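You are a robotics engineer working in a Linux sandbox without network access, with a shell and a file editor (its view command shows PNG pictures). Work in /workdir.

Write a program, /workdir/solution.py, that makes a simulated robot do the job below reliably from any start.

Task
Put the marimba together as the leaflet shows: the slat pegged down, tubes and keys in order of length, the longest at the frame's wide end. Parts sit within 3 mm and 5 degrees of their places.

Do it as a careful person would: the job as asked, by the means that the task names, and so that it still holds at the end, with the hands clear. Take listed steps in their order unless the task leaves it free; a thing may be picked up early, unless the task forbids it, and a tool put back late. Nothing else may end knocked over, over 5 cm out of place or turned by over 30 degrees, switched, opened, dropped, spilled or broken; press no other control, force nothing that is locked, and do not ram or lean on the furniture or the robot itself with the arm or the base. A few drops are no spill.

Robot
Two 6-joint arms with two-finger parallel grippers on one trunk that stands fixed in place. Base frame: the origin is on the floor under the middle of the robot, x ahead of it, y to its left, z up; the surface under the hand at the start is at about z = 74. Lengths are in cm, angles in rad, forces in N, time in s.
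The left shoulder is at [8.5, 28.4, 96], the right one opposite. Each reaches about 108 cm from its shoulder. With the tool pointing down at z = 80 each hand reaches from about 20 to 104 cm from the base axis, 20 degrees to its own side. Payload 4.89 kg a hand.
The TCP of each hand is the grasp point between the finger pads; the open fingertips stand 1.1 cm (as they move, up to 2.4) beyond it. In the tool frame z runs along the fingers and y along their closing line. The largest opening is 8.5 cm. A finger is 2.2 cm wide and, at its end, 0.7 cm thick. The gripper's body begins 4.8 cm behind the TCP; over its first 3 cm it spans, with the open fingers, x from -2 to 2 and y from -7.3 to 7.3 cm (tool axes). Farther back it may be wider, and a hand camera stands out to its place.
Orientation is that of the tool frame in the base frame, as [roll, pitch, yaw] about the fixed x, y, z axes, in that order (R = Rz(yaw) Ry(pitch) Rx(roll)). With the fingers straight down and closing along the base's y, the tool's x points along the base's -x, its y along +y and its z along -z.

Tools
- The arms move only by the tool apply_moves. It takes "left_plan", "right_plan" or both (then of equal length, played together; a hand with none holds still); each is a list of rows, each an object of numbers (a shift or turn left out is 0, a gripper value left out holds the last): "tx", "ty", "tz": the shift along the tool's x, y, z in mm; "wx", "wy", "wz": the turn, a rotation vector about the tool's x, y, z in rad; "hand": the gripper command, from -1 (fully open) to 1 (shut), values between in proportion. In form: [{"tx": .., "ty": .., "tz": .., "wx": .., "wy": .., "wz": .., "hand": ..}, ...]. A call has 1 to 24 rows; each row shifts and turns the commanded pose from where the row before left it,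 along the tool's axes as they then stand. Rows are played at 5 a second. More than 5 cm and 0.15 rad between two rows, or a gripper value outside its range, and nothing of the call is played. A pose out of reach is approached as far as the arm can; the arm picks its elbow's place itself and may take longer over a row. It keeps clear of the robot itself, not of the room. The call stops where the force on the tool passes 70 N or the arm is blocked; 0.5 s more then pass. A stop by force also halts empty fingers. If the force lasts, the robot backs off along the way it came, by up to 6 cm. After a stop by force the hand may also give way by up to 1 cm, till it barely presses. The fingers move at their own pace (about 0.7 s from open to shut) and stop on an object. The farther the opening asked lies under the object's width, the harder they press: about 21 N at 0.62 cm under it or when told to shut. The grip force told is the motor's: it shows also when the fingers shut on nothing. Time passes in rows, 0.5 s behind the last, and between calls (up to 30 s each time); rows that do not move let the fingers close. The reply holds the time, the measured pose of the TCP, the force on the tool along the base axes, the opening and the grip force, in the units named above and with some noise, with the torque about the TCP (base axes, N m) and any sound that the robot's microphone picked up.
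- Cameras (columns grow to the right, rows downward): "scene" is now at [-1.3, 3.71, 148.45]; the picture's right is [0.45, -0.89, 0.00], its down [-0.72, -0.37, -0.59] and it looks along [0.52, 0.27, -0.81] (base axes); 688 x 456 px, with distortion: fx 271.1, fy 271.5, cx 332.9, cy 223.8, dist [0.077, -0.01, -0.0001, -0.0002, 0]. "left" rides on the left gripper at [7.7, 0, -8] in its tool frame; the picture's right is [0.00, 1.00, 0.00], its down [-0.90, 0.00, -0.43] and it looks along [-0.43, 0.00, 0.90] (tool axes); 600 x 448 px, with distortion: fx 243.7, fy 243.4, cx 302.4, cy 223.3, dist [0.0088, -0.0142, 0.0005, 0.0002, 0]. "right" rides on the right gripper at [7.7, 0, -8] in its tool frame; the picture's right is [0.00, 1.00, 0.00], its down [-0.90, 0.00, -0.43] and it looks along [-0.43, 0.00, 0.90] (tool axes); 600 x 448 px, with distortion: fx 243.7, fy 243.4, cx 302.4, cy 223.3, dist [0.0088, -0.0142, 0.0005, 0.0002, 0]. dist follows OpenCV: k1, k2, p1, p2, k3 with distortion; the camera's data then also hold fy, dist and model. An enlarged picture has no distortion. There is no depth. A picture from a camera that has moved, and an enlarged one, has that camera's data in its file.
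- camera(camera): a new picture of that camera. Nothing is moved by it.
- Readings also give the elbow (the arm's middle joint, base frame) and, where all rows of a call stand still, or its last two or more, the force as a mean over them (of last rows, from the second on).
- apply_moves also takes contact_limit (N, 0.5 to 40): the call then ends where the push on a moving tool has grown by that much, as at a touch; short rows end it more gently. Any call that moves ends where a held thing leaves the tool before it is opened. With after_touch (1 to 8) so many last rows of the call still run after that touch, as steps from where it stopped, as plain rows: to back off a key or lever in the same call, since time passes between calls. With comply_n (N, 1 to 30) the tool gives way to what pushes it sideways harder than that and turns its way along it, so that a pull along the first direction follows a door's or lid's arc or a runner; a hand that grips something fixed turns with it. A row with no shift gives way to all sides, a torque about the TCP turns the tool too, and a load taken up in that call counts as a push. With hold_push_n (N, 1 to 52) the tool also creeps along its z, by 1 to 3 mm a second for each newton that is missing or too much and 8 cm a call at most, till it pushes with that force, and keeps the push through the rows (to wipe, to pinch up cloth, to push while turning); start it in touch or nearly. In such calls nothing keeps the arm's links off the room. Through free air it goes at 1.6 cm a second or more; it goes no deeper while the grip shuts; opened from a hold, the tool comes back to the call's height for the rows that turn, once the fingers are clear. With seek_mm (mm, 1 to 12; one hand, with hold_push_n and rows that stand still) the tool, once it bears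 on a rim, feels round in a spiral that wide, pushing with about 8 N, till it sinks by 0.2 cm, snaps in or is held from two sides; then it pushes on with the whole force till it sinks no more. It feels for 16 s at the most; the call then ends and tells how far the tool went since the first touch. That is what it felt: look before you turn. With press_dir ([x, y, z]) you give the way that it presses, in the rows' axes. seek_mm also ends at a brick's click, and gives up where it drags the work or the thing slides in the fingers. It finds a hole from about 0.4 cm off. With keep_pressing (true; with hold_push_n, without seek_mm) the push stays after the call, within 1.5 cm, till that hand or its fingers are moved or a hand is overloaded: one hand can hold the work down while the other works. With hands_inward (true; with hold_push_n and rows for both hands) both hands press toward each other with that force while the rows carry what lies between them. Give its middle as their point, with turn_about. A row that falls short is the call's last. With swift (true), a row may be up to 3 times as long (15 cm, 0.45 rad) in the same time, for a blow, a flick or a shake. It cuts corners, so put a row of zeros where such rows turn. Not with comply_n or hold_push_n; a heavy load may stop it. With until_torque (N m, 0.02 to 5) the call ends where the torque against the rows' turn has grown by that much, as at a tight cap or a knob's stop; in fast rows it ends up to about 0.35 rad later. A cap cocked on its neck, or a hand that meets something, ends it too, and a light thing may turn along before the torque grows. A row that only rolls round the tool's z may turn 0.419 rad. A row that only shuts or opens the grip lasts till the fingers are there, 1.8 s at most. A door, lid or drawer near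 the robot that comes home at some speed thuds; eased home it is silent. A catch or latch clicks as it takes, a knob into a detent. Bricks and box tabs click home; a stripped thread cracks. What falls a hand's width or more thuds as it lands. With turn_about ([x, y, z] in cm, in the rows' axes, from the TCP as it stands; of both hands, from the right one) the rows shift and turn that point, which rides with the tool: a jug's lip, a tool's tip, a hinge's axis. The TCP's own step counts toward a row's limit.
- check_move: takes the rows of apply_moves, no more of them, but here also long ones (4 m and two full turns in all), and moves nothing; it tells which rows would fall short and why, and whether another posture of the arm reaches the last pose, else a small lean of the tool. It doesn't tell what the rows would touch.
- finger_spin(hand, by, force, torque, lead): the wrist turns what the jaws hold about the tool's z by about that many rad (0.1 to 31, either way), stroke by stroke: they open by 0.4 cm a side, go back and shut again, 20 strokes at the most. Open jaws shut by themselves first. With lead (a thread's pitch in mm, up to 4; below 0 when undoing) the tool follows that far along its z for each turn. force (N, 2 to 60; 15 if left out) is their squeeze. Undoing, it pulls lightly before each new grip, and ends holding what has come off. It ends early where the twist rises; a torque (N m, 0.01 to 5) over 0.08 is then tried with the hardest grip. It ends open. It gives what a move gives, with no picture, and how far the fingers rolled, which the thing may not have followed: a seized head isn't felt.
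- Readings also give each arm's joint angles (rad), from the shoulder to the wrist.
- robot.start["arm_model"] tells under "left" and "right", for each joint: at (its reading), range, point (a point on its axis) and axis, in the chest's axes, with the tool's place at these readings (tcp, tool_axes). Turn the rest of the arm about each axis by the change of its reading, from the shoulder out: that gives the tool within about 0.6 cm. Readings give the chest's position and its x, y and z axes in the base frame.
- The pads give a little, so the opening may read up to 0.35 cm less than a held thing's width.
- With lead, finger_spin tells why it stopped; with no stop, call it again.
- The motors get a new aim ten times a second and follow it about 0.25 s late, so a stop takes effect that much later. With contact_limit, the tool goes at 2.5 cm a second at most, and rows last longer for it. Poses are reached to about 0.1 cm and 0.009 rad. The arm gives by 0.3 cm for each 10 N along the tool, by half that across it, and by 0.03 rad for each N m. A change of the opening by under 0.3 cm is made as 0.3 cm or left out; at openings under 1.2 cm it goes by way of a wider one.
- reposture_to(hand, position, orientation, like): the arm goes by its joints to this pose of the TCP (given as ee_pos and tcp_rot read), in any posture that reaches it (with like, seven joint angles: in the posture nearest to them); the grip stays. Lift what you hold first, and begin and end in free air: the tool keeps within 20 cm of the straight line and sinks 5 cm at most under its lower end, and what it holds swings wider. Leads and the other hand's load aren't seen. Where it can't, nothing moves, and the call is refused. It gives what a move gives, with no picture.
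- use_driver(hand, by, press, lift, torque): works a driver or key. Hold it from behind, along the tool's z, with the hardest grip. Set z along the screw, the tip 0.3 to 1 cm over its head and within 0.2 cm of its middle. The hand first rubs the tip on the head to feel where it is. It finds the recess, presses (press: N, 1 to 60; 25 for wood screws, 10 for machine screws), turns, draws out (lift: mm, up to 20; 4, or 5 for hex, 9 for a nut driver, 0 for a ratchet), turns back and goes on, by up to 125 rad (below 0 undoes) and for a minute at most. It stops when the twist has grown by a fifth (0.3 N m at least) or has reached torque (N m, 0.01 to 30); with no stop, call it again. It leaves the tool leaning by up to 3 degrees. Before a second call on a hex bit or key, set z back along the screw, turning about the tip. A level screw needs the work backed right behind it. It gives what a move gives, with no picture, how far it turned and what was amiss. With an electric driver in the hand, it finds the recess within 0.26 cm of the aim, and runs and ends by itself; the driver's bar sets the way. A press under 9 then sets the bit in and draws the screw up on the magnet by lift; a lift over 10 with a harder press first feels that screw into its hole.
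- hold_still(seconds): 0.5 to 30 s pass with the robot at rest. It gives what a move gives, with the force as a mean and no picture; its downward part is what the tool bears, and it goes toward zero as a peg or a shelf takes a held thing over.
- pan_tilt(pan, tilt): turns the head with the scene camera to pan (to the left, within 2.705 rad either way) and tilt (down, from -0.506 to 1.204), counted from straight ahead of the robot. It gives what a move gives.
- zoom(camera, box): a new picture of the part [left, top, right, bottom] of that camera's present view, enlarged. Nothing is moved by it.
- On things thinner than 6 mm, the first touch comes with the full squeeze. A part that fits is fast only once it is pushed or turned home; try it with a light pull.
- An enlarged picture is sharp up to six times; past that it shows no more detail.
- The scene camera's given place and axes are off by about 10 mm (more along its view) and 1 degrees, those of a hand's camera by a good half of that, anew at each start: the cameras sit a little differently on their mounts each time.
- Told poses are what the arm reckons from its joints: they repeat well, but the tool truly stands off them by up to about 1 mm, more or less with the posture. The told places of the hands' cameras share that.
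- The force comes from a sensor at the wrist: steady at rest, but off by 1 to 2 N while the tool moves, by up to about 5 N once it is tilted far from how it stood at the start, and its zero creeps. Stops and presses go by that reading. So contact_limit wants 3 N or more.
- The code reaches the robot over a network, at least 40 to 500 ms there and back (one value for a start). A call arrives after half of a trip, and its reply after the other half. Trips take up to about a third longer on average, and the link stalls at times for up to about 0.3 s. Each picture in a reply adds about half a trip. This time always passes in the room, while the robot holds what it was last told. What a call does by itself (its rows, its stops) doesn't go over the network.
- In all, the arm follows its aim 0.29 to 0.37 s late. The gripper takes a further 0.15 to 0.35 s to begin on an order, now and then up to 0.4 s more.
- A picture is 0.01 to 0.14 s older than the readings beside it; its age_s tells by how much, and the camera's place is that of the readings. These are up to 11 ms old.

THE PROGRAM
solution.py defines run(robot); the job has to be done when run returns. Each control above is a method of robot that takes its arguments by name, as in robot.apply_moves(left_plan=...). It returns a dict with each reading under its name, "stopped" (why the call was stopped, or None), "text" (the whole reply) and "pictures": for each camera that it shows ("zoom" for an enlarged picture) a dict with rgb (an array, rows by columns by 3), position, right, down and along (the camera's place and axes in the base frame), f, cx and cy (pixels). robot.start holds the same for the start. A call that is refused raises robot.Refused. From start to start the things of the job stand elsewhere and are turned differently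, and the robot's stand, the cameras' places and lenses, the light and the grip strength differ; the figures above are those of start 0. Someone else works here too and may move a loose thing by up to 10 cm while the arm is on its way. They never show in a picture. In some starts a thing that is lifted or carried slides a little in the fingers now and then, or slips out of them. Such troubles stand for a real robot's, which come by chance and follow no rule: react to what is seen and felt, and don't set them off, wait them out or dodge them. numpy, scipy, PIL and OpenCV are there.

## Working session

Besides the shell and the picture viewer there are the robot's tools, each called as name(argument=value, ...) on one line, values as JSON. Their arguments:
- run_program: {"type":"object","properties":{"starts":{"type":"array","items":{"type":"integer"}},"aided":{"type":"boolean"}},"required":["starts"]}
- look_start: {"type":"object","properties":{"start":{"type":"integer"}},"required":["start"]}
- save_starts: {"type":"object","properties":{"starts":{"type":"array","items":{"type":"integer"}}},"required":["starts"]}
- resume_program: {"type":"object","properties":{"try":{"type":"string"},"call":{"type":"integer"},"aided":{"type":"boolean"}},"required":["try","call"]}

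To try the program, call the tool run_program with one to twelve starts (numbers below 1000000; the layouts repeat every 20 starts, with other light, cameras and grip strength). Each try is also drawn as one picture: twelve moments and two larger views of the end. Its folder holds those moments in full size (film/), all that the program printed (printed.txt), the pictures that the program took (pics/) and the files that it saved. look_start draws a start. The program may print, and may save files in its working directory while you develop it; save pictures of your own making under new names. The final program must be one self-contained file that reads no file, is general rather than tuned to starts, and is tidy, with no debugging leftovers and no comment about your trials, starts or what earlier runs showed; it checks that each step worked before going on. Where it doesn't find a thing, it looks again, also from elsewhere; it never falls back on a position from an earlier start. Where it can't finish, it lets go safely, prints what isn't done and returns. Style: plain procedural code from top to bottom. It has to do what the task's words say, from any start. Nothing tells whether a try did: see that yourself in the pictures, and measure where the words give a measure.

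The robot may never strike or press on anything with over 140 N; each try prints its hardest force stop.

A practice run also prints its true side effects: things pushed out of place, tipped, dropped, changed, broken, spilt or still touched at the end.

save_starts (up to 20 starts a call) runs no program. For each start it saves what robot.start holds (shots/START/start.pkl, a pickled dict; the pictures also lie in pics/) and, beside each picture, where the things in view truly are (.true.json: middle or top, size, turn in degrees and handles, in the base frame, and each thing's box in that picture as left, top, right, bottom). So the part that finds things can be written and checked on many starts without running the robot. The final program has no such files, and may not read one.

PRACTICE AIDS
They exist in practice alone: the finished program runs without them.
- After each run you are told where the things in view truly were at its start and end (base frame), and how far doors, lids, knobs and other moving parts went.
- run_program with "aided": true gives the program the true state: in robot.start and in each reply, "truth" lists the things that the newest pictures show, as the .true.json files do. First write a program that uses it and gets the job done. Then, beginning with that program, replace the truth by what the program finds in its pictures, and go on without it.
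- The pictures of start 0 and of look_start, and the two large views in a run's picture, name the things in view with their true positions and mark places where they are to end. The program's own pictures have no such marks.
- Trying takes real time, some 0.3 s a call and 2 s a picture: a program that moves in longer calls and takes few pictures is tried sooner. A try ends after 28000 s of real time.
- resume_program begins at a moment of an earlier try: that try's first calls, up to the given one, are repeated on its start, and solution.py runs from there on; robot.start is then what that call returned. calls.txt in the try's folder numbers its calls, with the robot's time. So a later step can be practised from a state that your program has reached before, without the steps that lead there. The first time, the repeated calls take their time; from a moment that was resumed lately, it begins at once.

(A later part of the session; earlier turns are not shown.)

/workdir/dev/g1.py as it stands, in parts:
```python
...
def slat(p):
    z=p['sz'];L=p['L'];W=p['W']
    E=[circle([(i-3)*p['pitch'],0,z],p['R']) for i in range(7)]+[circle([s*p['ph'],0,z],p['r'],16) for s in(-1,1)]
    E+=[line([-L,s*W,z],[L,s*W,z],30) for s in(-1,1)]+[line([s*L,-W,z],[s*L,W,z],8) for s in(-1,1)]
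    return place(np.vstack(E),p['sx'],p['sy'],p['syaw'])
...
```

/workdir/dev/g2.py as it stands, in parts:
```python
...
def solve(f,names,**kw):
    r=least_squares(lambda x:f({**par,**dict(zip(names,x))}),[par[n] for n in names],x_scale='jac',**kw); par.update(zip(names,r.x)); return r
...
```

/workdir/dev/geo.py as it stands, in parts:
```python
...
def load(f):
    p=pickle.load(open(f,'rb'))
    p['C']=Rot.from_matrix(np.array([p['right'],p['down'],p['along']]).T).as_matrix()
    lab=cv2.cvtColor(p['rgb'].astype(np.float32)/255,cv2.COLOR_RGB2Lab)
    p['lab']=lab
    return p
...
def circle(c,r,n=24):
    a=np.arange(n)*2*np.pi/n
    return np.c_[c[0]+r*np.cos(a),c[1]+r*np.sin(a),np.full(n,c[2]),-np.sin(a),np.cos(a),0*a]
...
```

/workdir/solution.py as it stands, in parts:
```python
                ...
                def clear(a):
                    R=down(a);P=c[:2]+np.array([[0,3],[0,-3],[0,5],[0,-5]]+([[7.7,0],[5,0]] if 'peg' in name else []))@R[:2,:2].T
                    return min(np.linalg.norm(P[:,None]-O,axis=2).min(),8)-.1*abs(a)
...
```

```bash
cd /workdir
cat > dev/p1_model.py <<'E'
"""Assemble the marimba in the leaflet's order: slat, pegs, tubes, keys.

Each thing is a dict with a kind, a rank (0 is the longest) and a 4 x 4 pose. Its shape is a list
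of prisms, from which come both the edges that are fitted to the hand cameras' pictures and the
points that the gripper has to stay clear of. Lengths are in cm, angles in rad.
"""
from functools import lru_cache

import cv2
import numpy as np
from scipy.ndimage import gaussian_filter1d
from scipy.spatial import ConvexHull, cKDTree
from scipy.spatial.transform import Rotation

HANDS = ("left", "right")
TABLE = 74.0
CAMERA_IN_TOOL = (7.69, 0.0, -7.96)

PITCH = 4.8
PEG_HOLE = 18.4
CROSSBAR_TOP = 10.5
FELT_TOP = 13.6
PIN_TOP = 15.4
SLAT_THICK = 0.88
KEY_THICK = 1.1
PEG_SHAFT = 2.6
PEG_LONG = 4.2
TUBE_NECK = 1.8
LEAFLET_WIDE = 40.0
LEAFLET_DEEP = 20.0
LEAFLET_HIGH = 26.0

COUNT = {"frame": 1, "slat": 1, "block": 1, "peg": 2, "tube": 7, "key": 7}
STUFF = {"frame": "felt", "slat": "beech", "block": "beech", "peg": "red", "tube": "bamboo",
         "key": "dark"}
AREA = ((5.0, 115.0), (-70.0, 110.0))

state = {}


# ---------------------------------------------------------------- poses

def shift(x=0.0, y=0.0, z=0.0):
    pose = np.eye(4)
    pose[:3, 3] = x, y, z
    return pose


def turn(x=0.0, y=0.0, z=0.0):
    pose = np.eye(4)
    pose[:3, :3] = cv2.Rodrigues(np.array([x, y, z], float))[0]
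    return pose


def inverse(pose):
    return np.linalg.inv(pose)


def carry(pose, points):
    return np.asarray(points, float) @ pose[:3, :3].T + pose[:3, 3]


def turn_of(pose):
    return Rotation.from_matrix(pose[:3, :3]).as_rotvec()


def heading(pose):
    return np.arctan2(-pose[0, 1], pose[1, 1])


def lean(pose):
    return np.arccos(np.clip(abs(pose[2, 2]), 0, 1))


def wrap(angle):
    return (angle + np.pi) % (2 * np.pi) - np.pi


def unit(vectors):
    return vectors / np.maximum(np.linalg.norm(vectors, axis=-1, keepdims=True), 1e-9)


# ---------------------------------------------------------------- shapes

def key_length(rank):
    return 21.0 - 1.05 * rank


def tube_length(rank):
    return 11.6 - 0.9 * rank


def station(rank):
    """Place of a tube or key along the frame, whose x points to the narrow end."""
    return PITCH * (rank - 3)


def rail_offset(x):
    return 5.7 - 0.0625 * x


def prism(stuff, x, y, half, low, high, angle=0.0, hole=False):
    """A box (two half sizes) or a cylinder (one radius) with its outline and outward normals."""
    if len(half) == 1:
        around = np.linspace(0, 2 * np.pi, 24 if half[0] > 1 else 14, endpoint=False)
        normal = np.c_[np.cos(around), np.sin(around), 0 * around]
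        rim, share = half[0] * normal, np.full(len(around), 1.5 / len(around))
    else:
        rim, normal, share = [], [], []
        for axis in (0, 1):
            count = int(np.clip(half[1 - axis] * 4, 3, 50))
            for side in (-1, 1):
                for along in (np.arange(count) + 1) / (count + 1) * 2 - 1:
                    normal.append(side * np.eye(3)[axis])
                    rim.append(half[axis] * normal[-1] + along * half[1 - axis] * np.eye(3)[1 - axis])
                    share.append(1 / count)
    return {"stuff": stuff, "pose": shift(x, y) @ turn(z=angle), "half": half, "low": low,
            "high": high, "hole": hole, "rim": np.array(rim), "share": np.array(share),
            "normal": np.array(normal) * (-1 if hole else 1)}


@lru_cache(maxsize=None)
def shape(kind, rank):
    """The prisms of a thing; its origin is the middle of its underside."""
    if kind == "frame":
        parts = []
        for side in (-1, 1):
            y, angle = side * rail_offset(0), side * (rail_offset(1) - rail_offset(0))
            x = side * PEG_HOLE
            parts += [prism("wood", 0, y, (20, 0.5), 11.4, 13.4, angle),
                      prism("felt", 0, y, (17.04, 0.46), 13.4, FELT_TOP, angle),
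                      prism("wood", x, 0, (1.1, rail_offset(x) - 0.7), 8.5, CROSSBAR_TOP),
                      prism("wood", x, 0, (0.44,), 8.5, CROSSBAR_TOP, hole=True),
                      prism(None, x, 0, (1.1, rail_offset(x) + 2.5), 0, 1.3),
                      prism(None, 0, y, (17.5, 0.45), 2.6, 3.8, angle)]
            parts += [prism(None, x, way * rail_offset(x), (1.0, 0.7), 1.3, 11.4) for way in (-1, 1)]
            parts += [prism("brass", station(i), side * rail_offset(station(i)), (0.2,), FELT_TOP,
                            PIN_TOP - 0.15) for i in range(7)]
        return parts
    if kind == "slat":
        return ([prism("beech", 0, 0, (19.5, 2.1), 0, SLAT_THICK)]
                + [prism("beech", station(i), 0, (1.59,), 0, SLAT_THICK, hole=True) for i in range(7)]
                + [prism("beech", side * PEG_HOLE, 0, (0.43,), 0, SLAT_THICK, hole=True)
                   for side in (-1, 1)])
    if kind == "key":
        return ([prism("dark", 0, 0, (key_length(rank) / 2, 1.5), 0, KEY_THICK)]
                + [prism("dark", side * rail_offset(station(rank)), 0, (0.32,), 0, KEY_THICK, hole=True)
                   for side in (-1, 1)])
    if kind == "tube":
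        top = tube_length(rank)
        return [prism("bamboo", 0, 0, (1.48,), 0, top),
                prism("bamboo", 0, 0, (1.8,), top - TUBE_NECK, top - 1.5),
                prism("bamboo", 0, 0, (1.17,), 0, top, hole=True)]
    if kind == "peg":
        return [prism("red", 0, 0, (0.38,), 0.1, PEG_SHAFT),
                prism("red", 0, 0, (0.79,), PEG_SHAFT, PEG_LONG - 0.12)]
    return [prism("beech", 0, 0, (4.0, 1.8), 0, 2.8)]


@lru_cache(maxsize=None)
def skin(kind, rank):
    """Points on the outside of a thing, in its own axes."""
    if kind == "leaflet":
        across, up = (g.ravel() for g in np.meshgrid(np.linspace(-0.5, 0.5, 30), np.linspace(-1, 1, 61)))
        return np.c_[(up + 1) * LEAFLET_DEEP / 2, across * LEAFLET_WIDE, (1 - abs(up)) * LEAFLET_HIGH]
    points = []
    for part in shape(kind, rank):
        if not part["hole"]:
            for z in np.linspace(part["low"], part["high"], int(part["high"] - part["low"]) + 2):
                points.append(carry(part["pose"], part["rim"] + (0, 0, z)))
    return np.vstack(points)


def skin_of(thing):
    return carry(thing["pose"], skin(thing["kind"], thing["rank"]))


def middle_of(thing):
    points = skin(thing["kind"], thing["rank"])
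    return carry(thing["pose"], (points.min(0) + points.max(0)) / 2)


def new_thing(kind, rank, pose):
    return {"kind": kind, "rank": rank, "pose": pose, "seat": None}


def things_of(kind):
    return [thing for thing in state["things"] if thing["kind"] == kind]


def all_but(*left_out):
    return [thing for thing in state["things"] if all(thing is not other for other in left_out)]


def outline(thing, eye):
    """The thing's edges that face the eye: points, tangents, outward directions and wall heights."""
    rows, stuffs = [], []
    for part in shape(thing["kind"], thing["rank"]):
        if part["stuff"] is None:
            continue
        pose = thing["pose"] @ part["pose"]
        local_eye, normal, up = carry(inverse(pose), eye), part["normal"], np.array([0, 0, 1.0])
        wall_seen = ((local_eye - part["rim"]) * normal).sum(1) > 0
        height = part["high"] - part["low"]
        pieces = []
        for z, way in ((part["high"], 1), (part["low"], -1)):
            face_seen = (local_eye[2] - z) * way > 0
            keep = wall_seen | face_seen
            pieces.append((part["rim"][keep] + z * up, np.cross(up, normal[keep]), normal[keep] + way * up,
                           (wall_seen & face_seen)[keep, None] * -way * height * up, part["share"][keep]))
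        away = np.hypot(*local_eye[:2])
        if len(part["half"]) == 1 and not part["hole"] and height > 1 and away > 1.2 * part["half"][0]:
            count = int(max(5, height * 1.5))
            levels = np.linspace(part["low"], part["high"], count + 2)[1:-1, None]
            for side in (-1, 1):
                angle = np.arctan2(local_eye[1], local_eye[0]) + side * np.arccos(part["half"][0] / away)
                out = np.tile([np.cos(angle), np.sin(angle), 0], (count, 1))
                pieces.append((part["half"][0] * out + levels * up, 0 * out + up, out, 0 * out,
                               np.full(count, 0.6 / count)))
        axes = pose[:3, :3].T
        for points, tangent, out, wall, share in pieces:
            share = share * (0.1 if part["stuff"] == "brass" else 1)
            rows.append(np.c_[carry(pose, points), tangent @ axes, out @ axes, wall @ axes, share,
                              np.full(len(points), part["hole"])])
            stuffs += [part["stuff"]] * len(points)
    rows = np.vstack(rows)
    return {"point": rows[:, :3], "tangent": rows[:, 3:6], "out": rows[:, 6:9], "wall": rows[:, 9:12],
            "share": rows[:, 12], "hole": rows[:, 13] > 0, "stuff": np.array(stuffs)}


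def crossing(part, start, way):
    """Distances along rays, given in a prism's axes, at which they enter and leave it."""
    way = np.where(abs(way) < 1e-9, 1e-9, way)
    spans = [(np.array([[part["low"]], [part["high"]]]) - start[:, 2]) / way[:, 2]]
    if len(part["half"]) == 1:
        a, b = (way[:, :2] ** 2).sum(1), (way[:, :2] * start[:, :2]).sum(1)
        c = (start[:, :2] ** 2).sum(1) - (part["half"][0] - 0.01) ** 2
        root = np.sqrt(np.maximum(b * b - a * c, 0))
        spans.append(np.array([-b - root, -b + root]) / a)
    else:
        spans += [(np.array([[-half], [half]]) - start[:, i]) / way[:, i]
                  for i, half in enumerate(part["half"])]
    spans = np.array(spans)
    return np.maximum(spans.min(1).max(0), 0), spans.max(1).min(0)


def hidden(points, eye, things):
    """Which of the points one of the things hides from the eye."""
    result = np.zeros(len(points), bool)
    way = unit(eye - points)
    for thing in things:
        if thing["kind"] == "leaflet":
            continue
        size = np.linalg.norm(np.ptp(skin(thing["kind"], thing["rank"]), axis=0)) / 2
        near = np.flatnonzero(np.linalg.norm(np.cross(middle_of(thing) - points, way), axis=1) < size + 0.1)
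        parts = shape(thing["kind"], thing["rank"])
        back = inverse(thing["pose"])
        start, ray = carry(back, points[near]), way[near] @ thing["pose"][:3, :3]
        for part in parts if len(near) else ():
            if part["hole"]:
                continue
            axes = part["pose"][:3, :3]
            enter, leave = crossing(part, (start - part["pose"][:3, 3]) @ axes, ray @ axes)
            hit = np.flatnonzero(leave - enter > 0.05)
            for hole in parts:
                if hole["hole"] and len(hit):
                    ends = start[hit] + ray[hit] * np.array([enter[hit], leave[hit]])[..., None]
                    apart = np.linalg.norm(ends[..., :2] - hole["pose"][:2, 3], axis=2).max(0)
                    hit = hit[apart > hole["half"][0] + 0.01]
            result[near[hit]] = True
    return result


# ---------------------------------------------------------------- gripper

def fingertip(opening):
    """How far the fingertips stand beyond the TCP."""
    return np.sqrt(5.75 ** 2 - (opening / 2 - 0.55) ** 2) - 3.32


@lru_cache(maxsize=None)
def gripper_corners(opening):
    """Corners of the gripper's convex pieces in the tool's axes: the fingers, then the palm."""
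    y, tip = opening / 2, fingertip(opening)
    sections = [(1.1, [(y, tip), (y + 0.72, tip), (y + 0.72, tip - 3.8), (y, tip - 3.8)]),
                (1.35, [(y + 0.5, tip - 1.3), (y + 1.35, tip - 1.3), (y + 3.15, tip - 4.7),
                        (y + 3.15, tip - 5.6), (y + 0.5, tip - 5.0)]),
                (2.0, [(y + 0.2, tip - 4.1), (y + 1.4, tip - 4.1), (y + 3.15, tip - 5.0), (6.7, -6.3),
                       (6.7, -9.5), (0.7, -7.6)])]
    pieces = [np.array([(way * half, side * a, b) for way in (-1, 1) for a, b in section])
              for half, section in sections for side in (-1, 1)]
    palm = [(a * x, b * y, z) for x, y, z in ((3.0, 2.0, -6.3), (3.8, 3.2, -7.5), (3.8, 4.2, -13))
            for a in (-1, 1) for b in (-1, 1)]
    return pieces + [np.array(palm)]


E
cat > dev/p2_vision.py <<'E'
# ---------------------------------------------------------------- pictures

def ramp(values, zero, one):
    return np.clip((values - zero) / (one - zero), 0, 1)


def colour_maps(rgb, hand):
    """How much each pixel looks like each material, with the table's colour as the white point."""
    logs = np.log(cv2.GaussianBlur(rgb.astype(np.float32), (0, 0), 0.7) + 6)
    light, red, yellow = logs[..., 1], logs[..., 0] - logs[..., 1], logs[..., 1] - logs[..., 2]
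    bright = light > np.percentile(light, 50)
    steps = np.arange(-0.1, 0.4, 0.005)
    counts = np.histogram2d(red[bright], yellow[bright], [np.r_[steps, 0.4] - 0.0025] * 2)[0]
    (usual_red, usual_yellow), spread = state["white"].get(hand, ((0.06, 0.19), 0.06))
    counts = np.sqrt(cv2.GaussianBlur(counts, (0, 0), 2)) * np.exp(
        -((steps[:, None] - usual_red) ** 2 + (steps - usual_yellow) ** 2) / (2 * spread ** 2))
    white = steps[list(np.unravel_index(counts.argmax(), counts.shape))]
    state["white"].setdefault(hand, (white, 0.025))
    red, yellow = red - np.float32(white[0]), yellow - np.float32(white[1])
    tint = np.hypot(red, yellow)
    light = light - np.float32(np.percentile(light[tint <= max(0.03, tint.min())], 65))
    scarlet = ramp(red - yellow, 0.28, 0.42)
    return {"light": light, "red": scarlet,
            "table": ramp(tint, 0.085, 0.05) * ramp(light, -0.9, -0.65),
            "dark": ramp(red, 0.24, 0.17) * ramp(yellow, 0.16, 0.1)
            * ramp(-light - 3.5 * np.minimum(yellow, 0), 0.45, 0.75),
            "bamboo": ramp(yellow - 1.6 * red, 0.02, 0.08) * ramp(yellow, 0.1, 0.22),
            "brass": ramp(yellow - red, 0.2, 0.35),
            "felt": ramp(yellow - 1.3 * red, 0.0, 0.05) * ramp(yellow, 0.05, 0.11)
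            * ramp(yellow, 0.42, 0.32) * ramp(light, -0.9, -0.6),
            "beech": ramp(red, 0.04, 0.09) * ramp(yellow - red, -0.09, -0.04)
            * ramp(yellow - 1.7 * red, 0.06, 0.01) * ramp(red, 0.36, 0.29),
            "wood": ramp(red - yellow, -0.02, 0.04) * ramp(red, 0.13, 0.2) * (1 - scarlet)}


def told_camera(picture):
    pose = shift(*picture["position"])
    axes = np.array([picture["right"], picture["down"], picture["along"]], float).T
    pose[:3, :3] = Rotation.from_matrix(axes).as_matrix()
    return pose


def make_view(hand, picture, opening):
    rgb = np.asarray(picture["rgb"], np.uint8)
    told = told_camera(picture)
    return {"hand": hand, "told": told, "tool": told @ inverse(state["camera"][hand]),
            "opening": round(opening, 1), "maps": colour_maps(rgb, hand),
            "lab": cv2.cvtColor(rgb.astype(np.float32) / 255, cv2.COLOR_RGB2Lab),
            "focal": np.array([picture["f"], picture.get("fy", picture["f"])]),
            "centre": np.array([picture["cx"], picture["cy"]]),
            "dist": np.array(picture.get("dist", np.zeros(5)), float)}


def camera_of(view):
    return view["told"] @ state["mount"][view["hand"]]


def project(view, points):
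    local = carry(inverse(camera_of(view)), points)
    depth = np.maximum(local[..., 2], 0.05)
    x, y = local[..., 0] / depth, local[..., 1] / depth
    k1, k2, p1, p2, k3 = view["dist"]
    square = x * x + y * y
    r = np.minimum(square, 2.8)
    gain, fade = 1 + r * (k1 + r * (k2 + r * k3)), r / np.maximum(square, 1e-9)
    bent = np.stack([x * gain + fade * (2 * p1 * x * y + p2 * (square + 2 * x * x)),
                     y * gain + fade * (2 * p2 * x * y + p1 * (square + 2 * y * y))], -1)
    return np.clip(bent * view["focal"] + view["centre"], -20000, 20000)


def sample(image, pixels):
    pixels = pixels.astype(np.float32)
    return cv2.remap(image, pixels[..., 0], pixels[..., 1], cv2.INTER_LINEAR)


def free_pixels(view):
    """1 where the picture shows the room, 0 on the hand's own gripper and along the border."""
    known = view["hand"] in state["calibrated"]
    if view.get("free_for") != known:
        blocked = np.zeros(view["lab"].shape[:2], np.uint8)
        for corners in gripper_corners(view["opening"]):
            corners = np.c_[corners[:, :2], np.maximum(corners[:, 2], -7.6)]
            pixels = project(view, carry(view["tool"], corners)).astype(np.int32)
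            cv2.fillConvexPoly(blocked, cv2.convexHull(pixels), 1)
        free = 1 - cv2.dilate(blocked, np.ones((3, 3), np.uint8), iterations=5 if known else 25)
        view["free"], view["free_for"] = np.pad(free[5:-5, 5:-5], 5).astype(np.float32), known
    return view["free"]


# ---------------------------------------------------------------- fitting shapes to edges

def match_edges(thing, view, others, width):
    """For the thing's edge points in view, the offset in pixels to the likeliest edge nearby."""
    eye = camera_of(view)[:3, 3]
    edge = outline(thing, eye)
    edge["pixel"] = project(view, edge["point"])
    edge["crease"] = edge["wall"].any(1)
    edge["along"] = unit(project(view, edge["point"] + 0.02 * edge["tangent"]) - edge["pixel"])
    normal = edge["along"][:, ::-1] * (1, -1)
    outward = ((project(view, edge["point"] + 0.02 * edge["out"]) - edge["pixel"]) * normal).sum(1)
    edge["normal"] = normal * np.where(outward < 0, -1, 1)[:, None]
    wall = abs(((project(view, edge["point"] + edge["wall"]) - edge["pixel"]) * normal).sum(1))
    keep = sample(free_pixels(view), edge["pixel"][None])[0] > 0.99
    keep &= ~edge["crease"] | (wall > max(3, 1.5 * width))
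    keep[keep] = ~hidden(edge["point"][keep], eye, [thing] + others)
    edge = {name: values[keep] for name, values in edge.items()}
    if not keep.any():
        return None

    steps = np.arange(-width - 3, width + 3.01, 0.5)
    line = edge["pixel"][:, None] + edge["normal"][:, None] * steps[:, None]
    profile = sum(sample(view["lab"], line + side * edge["along"][:, None]) for side in (-1, 0, 1)) / 3
    slope = 2 * np.linalg.norm(gaussian_filter1d(profile, 1.4, axis=1, order=1), axis=2)
    stuff = np.zeros(slope.shape)
    for name in set(edge["stuff"]):
        stuff[edge["stuff"] == name] = sample(view["maps"][name], line[edge["stuff"] == name])
    inside, outside = np.roll(stuff, 3, axis=1), np.roll(stuff, -4, axis=1)
    plain = (edge["crease"] | edge["hole"])[:, None]
    fitting = np.where(plain, np.maximum(inside, outside) * (1 - 0.3 * outside), inside * (1 - 0.7 * outside))
    peak = (slope >= np.roll(slope, 1, 1)) & (slope >= np.roll(slope, -1, 1)) & (abs(steps) <= width)
    merit = peak * (slope > 1.0) * np.sqrt(slope) * (0.1 + fitting) * np.exp(-0.5 * (steps / width) ** 2)
    rows, best = np.arange(len(merit)), np.clip(merit.argmax(1), 1, len(steps) - 2)
    before, at, after = (slope[rows, best + i] for i in (-1, 0, 1))
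    fraction = np.clip(0.5 * (before - after) / np.minimum(before - 2 * at + after, -1e-6), -0.5, 0.5)
    edge["offset"] = steps[best] + 0.5 * fraction
    edge["trust"] = ramp(merit[rows, best], 0.1, 0.7)
    return edge


def support(thing, views, others=None):
    """The share of the thing's visible edges that the pictures confirm, and how many points that is."""
    others = all_but(thing) if others is None else others
    edges = [edge for view in views if (edge := match_edges(thing, view, others, 2.0))]
    if not edges:
        return 0.0, 0
    share, trust, offset = (np.concatenate([edge[name] for edge in edges])
                            for name in ("share", "trust", "offset"))
    return float(share @ (trust * ramp(abs(offset), 1.8, 0.8)) / share.sum()), len(share)


def fit(things, views, leeways, widths=(5, 3, 2, 1.5), pivots=None, others=None, hand=None):
    """Move the things, and the mount of the hand's camera if a hand is named, onto the edges seen.

    A leeway gives the expected size of the three shifts and three turns about the thing's pivot.
    """
    others = all_but(*things) if others is None else others
    pivots = pivots or [shift(*middle_of(thing)) for thing in things]
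    scale = np.concatenate(list(leeways) + [(0.5, 0.5, 0.5, 0.02, 0.02, 0.02) if hand else np.zeros(6)])
    total = np.zeros(len(scale))
    for width in widths:
        blocks, offsets, trusts = [], [], []
        for index, thing in enumerate(things):
            around = others + [other for other in things if other is not thing]
            for view in views:
                edge = match_edges(thing, view, around, width)
                if edge is None:
                    continue
                moved = project(view, edge["point"][:, None] + 0.01 * np.eye(3)) - edge["pixel"][:, None]
                pull = 100 * (moved * edge["normal"][:, None]).sum(2)
                block = np.zeros((len(pull), len(scale)))
                for column, pivot, sign in ((6 * index, pivots[index], 1), (len(scale) - 6, camera_of(view), -1)):
                    moment = np.cross(edge["point"] - pivot[:3, 3], pull)
                    block[:, column:column + 6] = sign * np.c_[pull @ pivot[:3, :3], moment @ pivot[:3, :3]]
                blocks.append(block * scale)
                offsets.append(edge["offset"])
                trusts.append(edge["trust"])
        if not blocks:
            return
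        matrix, offset, trust = np.vstack(blocks), np.concatenate(offsets), np.concatenate(trusts)
        step = np.zeros(len(scale))
        for tolerance in np.linspace(width, 0.3 * width, 6):
            weight = trust / (1 + ((offset - matrix @ step) / tolerance) ** 2)
            step = np.linalg.solve((matrix.T * weight) @ matrix + np.eye(len(scale)),
                                   matrix.T @ (weight * offset) - total)
        total += step
        changes = [shift(*row[:3]) @ turn(*row[3:]) for row in (step * scale).reshape(-1, 6)]
        for thing, pivot, change in zip(things, pivots, changes):
            thing["pose"] = pivot @ change @ inverse(pivot) @ thing["pose"]
        if hand:
            state["mount"][hand] = state["mount"][hand] @ changes[-1]


# ---------------------------------------------------------------- finding things

FLAT = (1.0, 1.0, 0, 0, 0, 0.1)
CELL = 0.3


def ground_grid(z, cell):
    x, y = np.meshgrid(np.arange(*AREA[0], cell), np.arange(*AREA[1], cell), indexing="ij")
    return np.stack([x, y, np.full(x.shape, z)], -1)


def top_view(views, names, z):
    """The named maps as seen from above on the level z, averaged over the views."""
    grid = ground_grid(z, CELL)
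    sums, weights = 0, 1e-6
    for view in views:
        pixels = project(view, grid)
        distance = np.linalg.norm(grid - camera_of(view)[:3, 3], axis=2)
        weight = sample(free_pixels(view), pixels) * (30 / np.maximum(distance, 25)) ** 3
        sums = sums + weight * np.array([sample(view["maps"][name], pixels) for name in names])
        weights = weights + weight
    return (sums / weights).astype(np.float32)


def stencil(kind, rank, pose):
    """A filter that answers to the thing's plan: its own material inside, none around it."""
    parts = [part for part in shape(kind, rank) if part["stuff"] == STUFF[kind]]
    plans = [carry(pose @ part["pose"], np.vstack([part["rim"] + (0, 0, part[end]) for end in ("low", "high")]))
             [:, 1::-1] / CELL for part in parts]
    half = np.ceil(abs(np.vstack(plans)).max(0)).astype(int) + 4
    fine = np.zeros((2 * half[::-1] + 1) * 3, np.uint8)
    for part, plan in zip(parts, plans):
        if not part["hole"] or lean(pose) < 0.5:
            corners = np.round((plan + half) * 3 + 1).astype(np.int32)
            cv2.fillConvexPoly(fine, cv2.convexHull(corners), int(not part["hole"]))
    inside = cv2.resize(fine.astype(np.float32), tuple(int(n) for n in 2 * half + 1), interpolation=cv2.INTER_AREA)
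    around = cv2.dilate(inside, np.ones((7, 7), np.uint8)) - inside
    return inside / inside.sum() - around / around.sum()


def peaks(scores, least, slack):
    """(score, layer, row, column) of the local bests of each layer that are near the best of all layers."""
    window = np.ones((9, 9), np.uint8)
    overall = cv2.dilate(scores.max(0), window)
    found = []
    for layer, score in enumerate(scores):
        good = (score >= cv2.dilate(score, window)) & (score > least) & (score > overall - slack)
        found += [(score[row, column], layer, row, column) for row, column in np.argwhere(good)]
    return sorted(found, reverse=True)


def cell_shift(row, column):
    return shift(AREA[0][0] + row * CELL, AREA[1][0] + column * CELL)


def plan_guesses(kind, ranks, views, rest, level, angles):
    """Likely places of things that lie in the pose `rest`, turned by one of the angles."""
    picture = top_view(views, [STUFF[kind]], level)[0]
    scores = np.zeros((len(ranks),) + picture.shape, np.float32)
    turned = np.zeros(scores.shape)
    for layer, rank in enumerate(ranks):
        for angle in angles:
            score = cv2.filter2D(picture, -1, stencil(kind, rank, turn(z=angle) @ rest),
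                                 borderType=cv2.BORDER_CONSTANT)
            turned[layer][score > scores[layer]] = angle
            np.maximum(scores[layer], score, out=scores[layer])
    return [new_thing(kind, ranks[layer], cell_shift(row, column) @ turn(z=turned[layer, row, column]) @ rest)
            for _, layer, row, column in peaks(scores, 0.12 if kind == "frame" else 0.3, 0.06)]


def mouth_guesses(ranks, views):
    """Likely places of upright tubes: a bright bamboo ring round a dark mouth."""
    radius = CELL * np.hypot(*np.mgrid[-6:7, -6:7])
    ring, mouth = ramp(abs(radius - 1.33), 0.25, 0.08), ramp(abs(radius - 0.8), 0.35, 0.2)
    ring, mouth = ring / ring.sum(), mouth / mouth.sum()
    scores = []
    for rank in ranks:
        light, bamboo = top_view(views, ["light", "bamboo"], TABLE + tube_length(rank))
        scores.append(cv2.filter2D(light, -1, ring - mouth) * ramp(cv2.filter2D(bamboo, -1, ring), 0.3, 0.7))
    return [new_thing("tube", ranks[layer], cell_shift(row, column) @ shift(z=TABLE))
            for _, layer, row, column in peaks(np.array(scores), 0.25, 0.25)]


def guesses(kind, ranks, views):
    """Batches of likely poses, each with its leeway: the usual way to rest first, then the rarer ones."""
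    half_turn, full_turn = np.radians(np.arange(0, 180, 3)), np.radians(np.arange(0, 360, 3))
    if kind == "frame":
        yield plan_guesses(kind, ranks, views, shift(z=TABLE), TABLE + FELT_TOP, full_turn), FLAT
    elif kind == "block":
        yield plan_guesses(kind, ranks, views, shift(z=TABLE), TABLE + 2.2, half_turn), FLAT
    elif kind == "peg":
        yield plan_guesses(kind, ranks, views, shift(z=TABLE), TABLE + 3.4, [0]), (1, 1, 0.1, 0.02, 0.02, 0)
        lying = shift(-2.8, 0, TABLE + 0.8) @ turn(y=np.pi / 2)
        yield plan_guesses(kind, ranks, views, lying, TABLE + 0.8, full_turn[::3]), (1, 1, 0, 0, 0, 0.3)
    elif kind == "tube":
        yield mouth_guesses(ranks, views), (1, 1, 0, 0, 0, 0)
        batch = []
        for rank in ranks:
            long = tube_length(rank)
            slope = 0.3 / (long - TUBE_NECK)
            lying = shift(-long / 2, 0, TABLE + 1.45) @ turn(y=np.pi / 2 - slope)
            for angles in (half_turn[::2], half_turn[::2] + np.pi):
                batch += plan_guesses(kind, [rank], views, lying, TABLE + 1.5, angles)[:3]
        yield batch, FLAT
    else:
        thick = KEY_THICK if kind == "key" else SLAT_THICK
        yield plan_guesses(kind, ranks, views, shift(z=TABLE), TABLE + 0.6 * thick, half_turn), FLAT
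        for height in (0.6, FELT_TOP + 1.2):
            yield (plan_guesses(kind, ranks, views, shift(z=TABLE + height), TABLE + height + 0.6 * thick,
                                half_turn), (1, 1, 0.7, 0.1, 0.1, 0.1))


def overlap(one, other):
    """Whether two things of a kind claim the same spot."""
    if one["kind"] == "peg":
        return np.linalg.norm(middle_of(one) - middle_of(other)) < 2.4
    apart = cKDTree(skin_of(other)).query(skin_of(one))[0]
    return np.linalg.norm(middle_of(one)[:2] - middle_of(other)[:2]) < 2.4 or np.mean(apart < 0.5) > 0.55


def find(kind, views):
    """Add to the known things those of a kind that are missing and that the views show."""
    def missing():
        if COUNT[kind] == 7:
            return [rank for rank in range(7) if all(t["rank"] != rank for t in things_of(kind))]
        return [0] if len(things_of(kind)) < COUNT[kind] else []

    ranks = missing()
    for batch, leeway in guesses(kind, ranks, views) if ranks else ():
        rated = []
        for guess in batch[:4 + 5 * (COUNT[kind] - len(things_of(kind)))]:
            if any(overlap(guess, thing) for thing in things_of(kind)):
                continue
            close = best_views(guess, views)
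            fit([guess], close, [leeway], (6, 4, 2.5, 1.5))
            share, count = support(guess, close)
            if share > 0.55 and count >= 15:
                rated.append((share, guess))
        for _, guess in sorted(rated, key=lambda pair: -pair[0]):
            if guess["rank"] in missing() and not any(overlap(guess, thing) for thing in things_of(kind)):
                state["things"].append(guess)
        ranks[:] = missing()
        if not ranks:
            break


def best_views(thing, views):
    """The four views that show the thing largest."""
    points = skin_of(thing)[::5]

    def size(view):
        seen = sample(free_pixels(view), project(view, points)[None]).mean()
        return seen / np.linalg.norm(middle_of(thing) - camera_of(view)[:3, 3])

    return sorted(views, key=size)[-4:]


def note_bare_table(view):
    pixels = project(view, ground_grid(TABLE, 0.5))
    state["bare"] |= sample(cv2.erode(view["maps"]["table"] * free_pixels(view), None), pixels) > 0.7


def find_leaflet():
    """The leaflet's stand is the wide patch, bordered by table, where the table never shows."""
    covered = 1 - cv2.morphologyEx(state["bare"].astype(np.float32), cv2.MORPH_CLOSE, np.ones((3, 3)))
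    x, y = 0.5 * np.mgrid[-60:61, -60:61]
    best = (0.5, None)
    for angle in np.radians(np.arange(-40, 41, 1.5)):
        back, across = x * np.cos(angle) + y * np.sin(angle), abs(y * np.cos(angle) - x * np.sin(angle))
        depth = np.minimum(back, LEAFLET_WIDE / 2 - across)
        inside, around = ((low <= depth) & (depth < low + 2) & (back < 10) for low in (0, -2))
        score = cv2.filter2D(covered, -1, inside / inside.sum() - around / around.sum())
        row, column = np.unravel_index(score.argmax(), score.shape)
        if score.max() > best[0]:
            best = score.max(), shift(AREA[0][0] + 0.5 * row, AREA[1][0] + 0.5 * column, TABLE) @ turn(z=angle)
    if best[1] is not None:
        state["things"] = all_but(*things_of("leaflet")) + [new_thing("leaflet", 0, best[1])]


def fit_mount(hand, views):
    """Find how the camera truly sits on the hand from views of the frame and the slat."""
    marks = things_of("frame") + things_of("slat")
    for _ in range(2):
        rows, offsets = [], []
        for index, mark in enumerate(marks):
            level = mark["pose"][2, 3] + (FELT_TOP if mark["kind"] == "frame" else 0.6 * SLAT_THICK)
            for view in views:
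                angles = heading(mark["pose"]) + np.radians(np.arange(-4, 4.1, 1))
                seen = [guess for guess in plan_guesses(mark["kind"], [0], [view], shift(z=mark["pose"][2, 3]),
                                                        level, angles)
                        if np.linalg.norm(guess["pose"][:2, 3] - mark["pose"][:2, 3]) < 5]
                for x in (-12, 12) if seen else ():
                    spot = (x, 0, level - mark["pose"][2, 3])
                    point, camera = carry(mark["pose"], spot), camera_of(view)
                    pull = 100 * (project(view, point + 0.01 * np.eye(3)) - project(view, point)).T
                    row = np.zeros((2, 12))
                    row[:, :3] = -0.6 * pull @ camera[:3, :3]
                    row[:, 3:6] = -0.01 * np.cross(point - camera[:3, 3], pull) @ camera[:3, :3]
                    row[:, 6 + 3 * index:8 + 3 * index] = 3 * pull[:, :2]
                    row[:, 8 + 3 * index] = 0.1 * np.cross(point - mark["pose"][:3, 3], pull)[:, 2]
                    rows.append(row)
                    offsets.append(project(view, carry(seen[0]["pose"], spot)) - project(view, point))
        if not rows:
            return False
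        matrix, offset, step = np.vstack(rows), np.concatenate(offsets), np.zeros(12)
        for tolerance in (30, 10, 5, 3, 2, 2):
            weight = 0.5 / (1 + ((offset - matrix @ step) / tolerance) ** 2)
            step = np.linalg.solve((matrix.T * weight) @ matrix + np.eye(12), matrix.T @ (weight * offset))
        state["mount"][hand] = state["mount"][hand] @ shift(*0.6 * step[:3]) @ turn(*0.01 * step[3:6])
        for mark, (x, y, angle) in zip(marks, step[6:].reshape(2, 3)):
            mark["pose"] = shift(3 * x, 3 * y) @ mark["pose"] @ turn(z=0.1 * angle)
    fit(marks, views, [FLAT] * len(marks), (6, 4, 3), hand=hand)
    state["calibrated"].add(hand)
    fit(marks, views, [FLAT] * len(marks), (3, 2, 1.5, 1.5), hand=hand)
    shares = [share for mark in marks for view in views
              for share, count in [support(mark, [view])] if count > 60]
    if len(shares) < len(views) or min(shares) < 0.45:
        state["calibrated"].discard(hand)
    return hand in state["calibrated"]


E
cat > dev/off.py <<'E'
import pickle,glob,sys,time
from PIL import Image
for f in sorted(glob.glob('/workdir/dev/p[0-9]_*.py')): exec(compile(open(f).read(),f,'exec'))
np.set_printoptions(precision=2,suppress=True,linewidth=200)
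def reset():
    state.clear()
    state.update(things=[],white={},calibrated=set(),mount={h:np.eye(4) for h in HANDS},camera={},bare=np.zeros(ground_grid(0,.5).shape[:2],bool))
def loadv(f,h):
    p=pickle.load(open(f,'rb'))
    if h not in state['camera']:
        C=shift(*CAMERA_IN_TOOL);C[:3,:3]=p['tool'][1].T@told_camera(p)[:3,:3];state['camera'][h]=C
    v=make_view(h,p,p.get('opening',8.5));v['rgb']=p['rgb'];return v
def overlay(v,things,sc=2,mask=True):
    im=cv2.resize(v['rgb'],None,fx=sc,fy=sc,interpolation=cv2.INTER_CUBIC)
    if mask:
        cs,_=cv2.findContours(cv2.resize(free_pixels(v),None,fx=sc,fy=sc).round().astype(np.uint8),cv2.RETR_LIST,cv2.CHAIN_APPROX_SIMPLE);cv2.drawContours(im,cs,-1,(80,120,255))
    for t in things:
        if t['kind']=='leaflet':
            for q in project(v,skin_of(t)[::7]): cv2.circle(im,tuple(int(a) for a in q*sc),1,(255,255,0),-1)
            continue
        e=match_edges(t,v,[o for o in things if o is not t],2.)
        if e is None: continue
        for q,o,tr in zip(e['pixel'],e['offset'],e['trust']):
            cv2.circle(im,tuple(np.round(((q+.5)*sc-.5)*16).astype(int).tolist()),14,(0,255,255) if abs(o)<1.3 and tr>.5 else (255,0,255),-1,cv2.LINE_AA,4)
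    return im
def save(ims,cols=2,name='/workdir/pics/a.jpg'):
    while len(ims)%cols: ims.append(0*ims[0])
    Image.fromarray(np.vstack([np.hstack(ims[i:i+cols]) for i in range(0,len(ims),cols)])).save(name,quality=88)
NAMES=['longest','second longest','third longest','middle','third shortest','second shortest','shortest']
def tname(t): return {'frame':'marimba frame','slat':'tube slat','peg':'slat peg','tube':NAMES[t['rank']]+' bamboo tube','key':NAMES[t['rank']]+' marimba key'}.get(t['kind'])
def terr(t,truth):
    c=[middle_of(t)-q['centre'] for q in truth if q['name']==tname(t)]
    return min(c,key=np.linalg.norm) if c else None
E
cat > dev/t1.py <<'E'
exec(open('/workdir/dev/off.py').read())
for s in sys.argv[1:]:
    reset();d=f'/workdir/runs/007_start{s}/';truth=pickle.load(open(d+'truth.pkl','rb'));V=[];t0=time.time()
    for h in HANDS:
        C=[loadv(d+f'c{h}{k}.pkl',h) for k in range(4)]
        find('frame',C[:1]);find('slat',C[:1])
        if h=='left':print([(t['kind'],terr(t,truth),round(support(t,C[:1])[0],2)) for t in state['things']])
        ok=fit_mount(h,C);M=state['mount'][h]
        print(s,h,ok,M[:3,3],turn_of(M)*1000,[(terr(t,truth),np.array([support(t,[v])[0] for v in C])) for t in state['things']],round(time.time()-t0,1))
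        V+=C+[loadv(d+f'u{h}{k}.pkl',h) for k in range(4)]
    for v in V: note_bare_table(v)
    for k in('tube','block','peg','key'): find(k,V)
    print(' '.join(f"{t['kind']}{t['rank']}:{support(t,best_views(t,V))[0]:.2f}/{(np.linalg.norm(terr(t,truth)[:2]) if terr(t,truth) is not None else -1):.2f}" for t in state['things']),len(state['things']),round(time.time()-t0,1))
    find_leaflet();print([(t['pose'][:2,3],np.degrees(heading(t['pose']))) for t in things_of('leaflet')])
save([overlay(V[k],state['things'])[:660] for k in(0,15)],1)
E
cd dev; python3 t1.py 17
```

```text
[('slat', array([0.68, 0.45, 0.04]), 0.86)]
17 left True [-0.73 -0.44 -0.72] [ 1.54  9.74 -8.51] [(array([-0.09, -0.05,  0.04]), array([0.92, 0.88, 0.96, 0.88]))] 3.1
17 right True [ 0.04  0.07 -0.19] [-8.16  4.63  1.94] [(array([-0.1 ,  0.06,  0.04]), array([0.92, 0.9 , 0.94, 0.93]))] 5.6
slat0:0.84/0.12 tube1:0.81/0.10 tube6:0.80/-1.00 tube0:0.76/0.15 tube4:0.74/0.19 tube5:0.73/0.11 tube2:0.70/0.11 tube3:0.67/0.04 block0:0.86/-1.00 peg0:0.79/0.09 peg0:0.84/0.12 key4:0.96/0.16 key1:0.92/0.06 13 23.1
[(array([107.5, -33.5]), np.float64(-1.0))]
```

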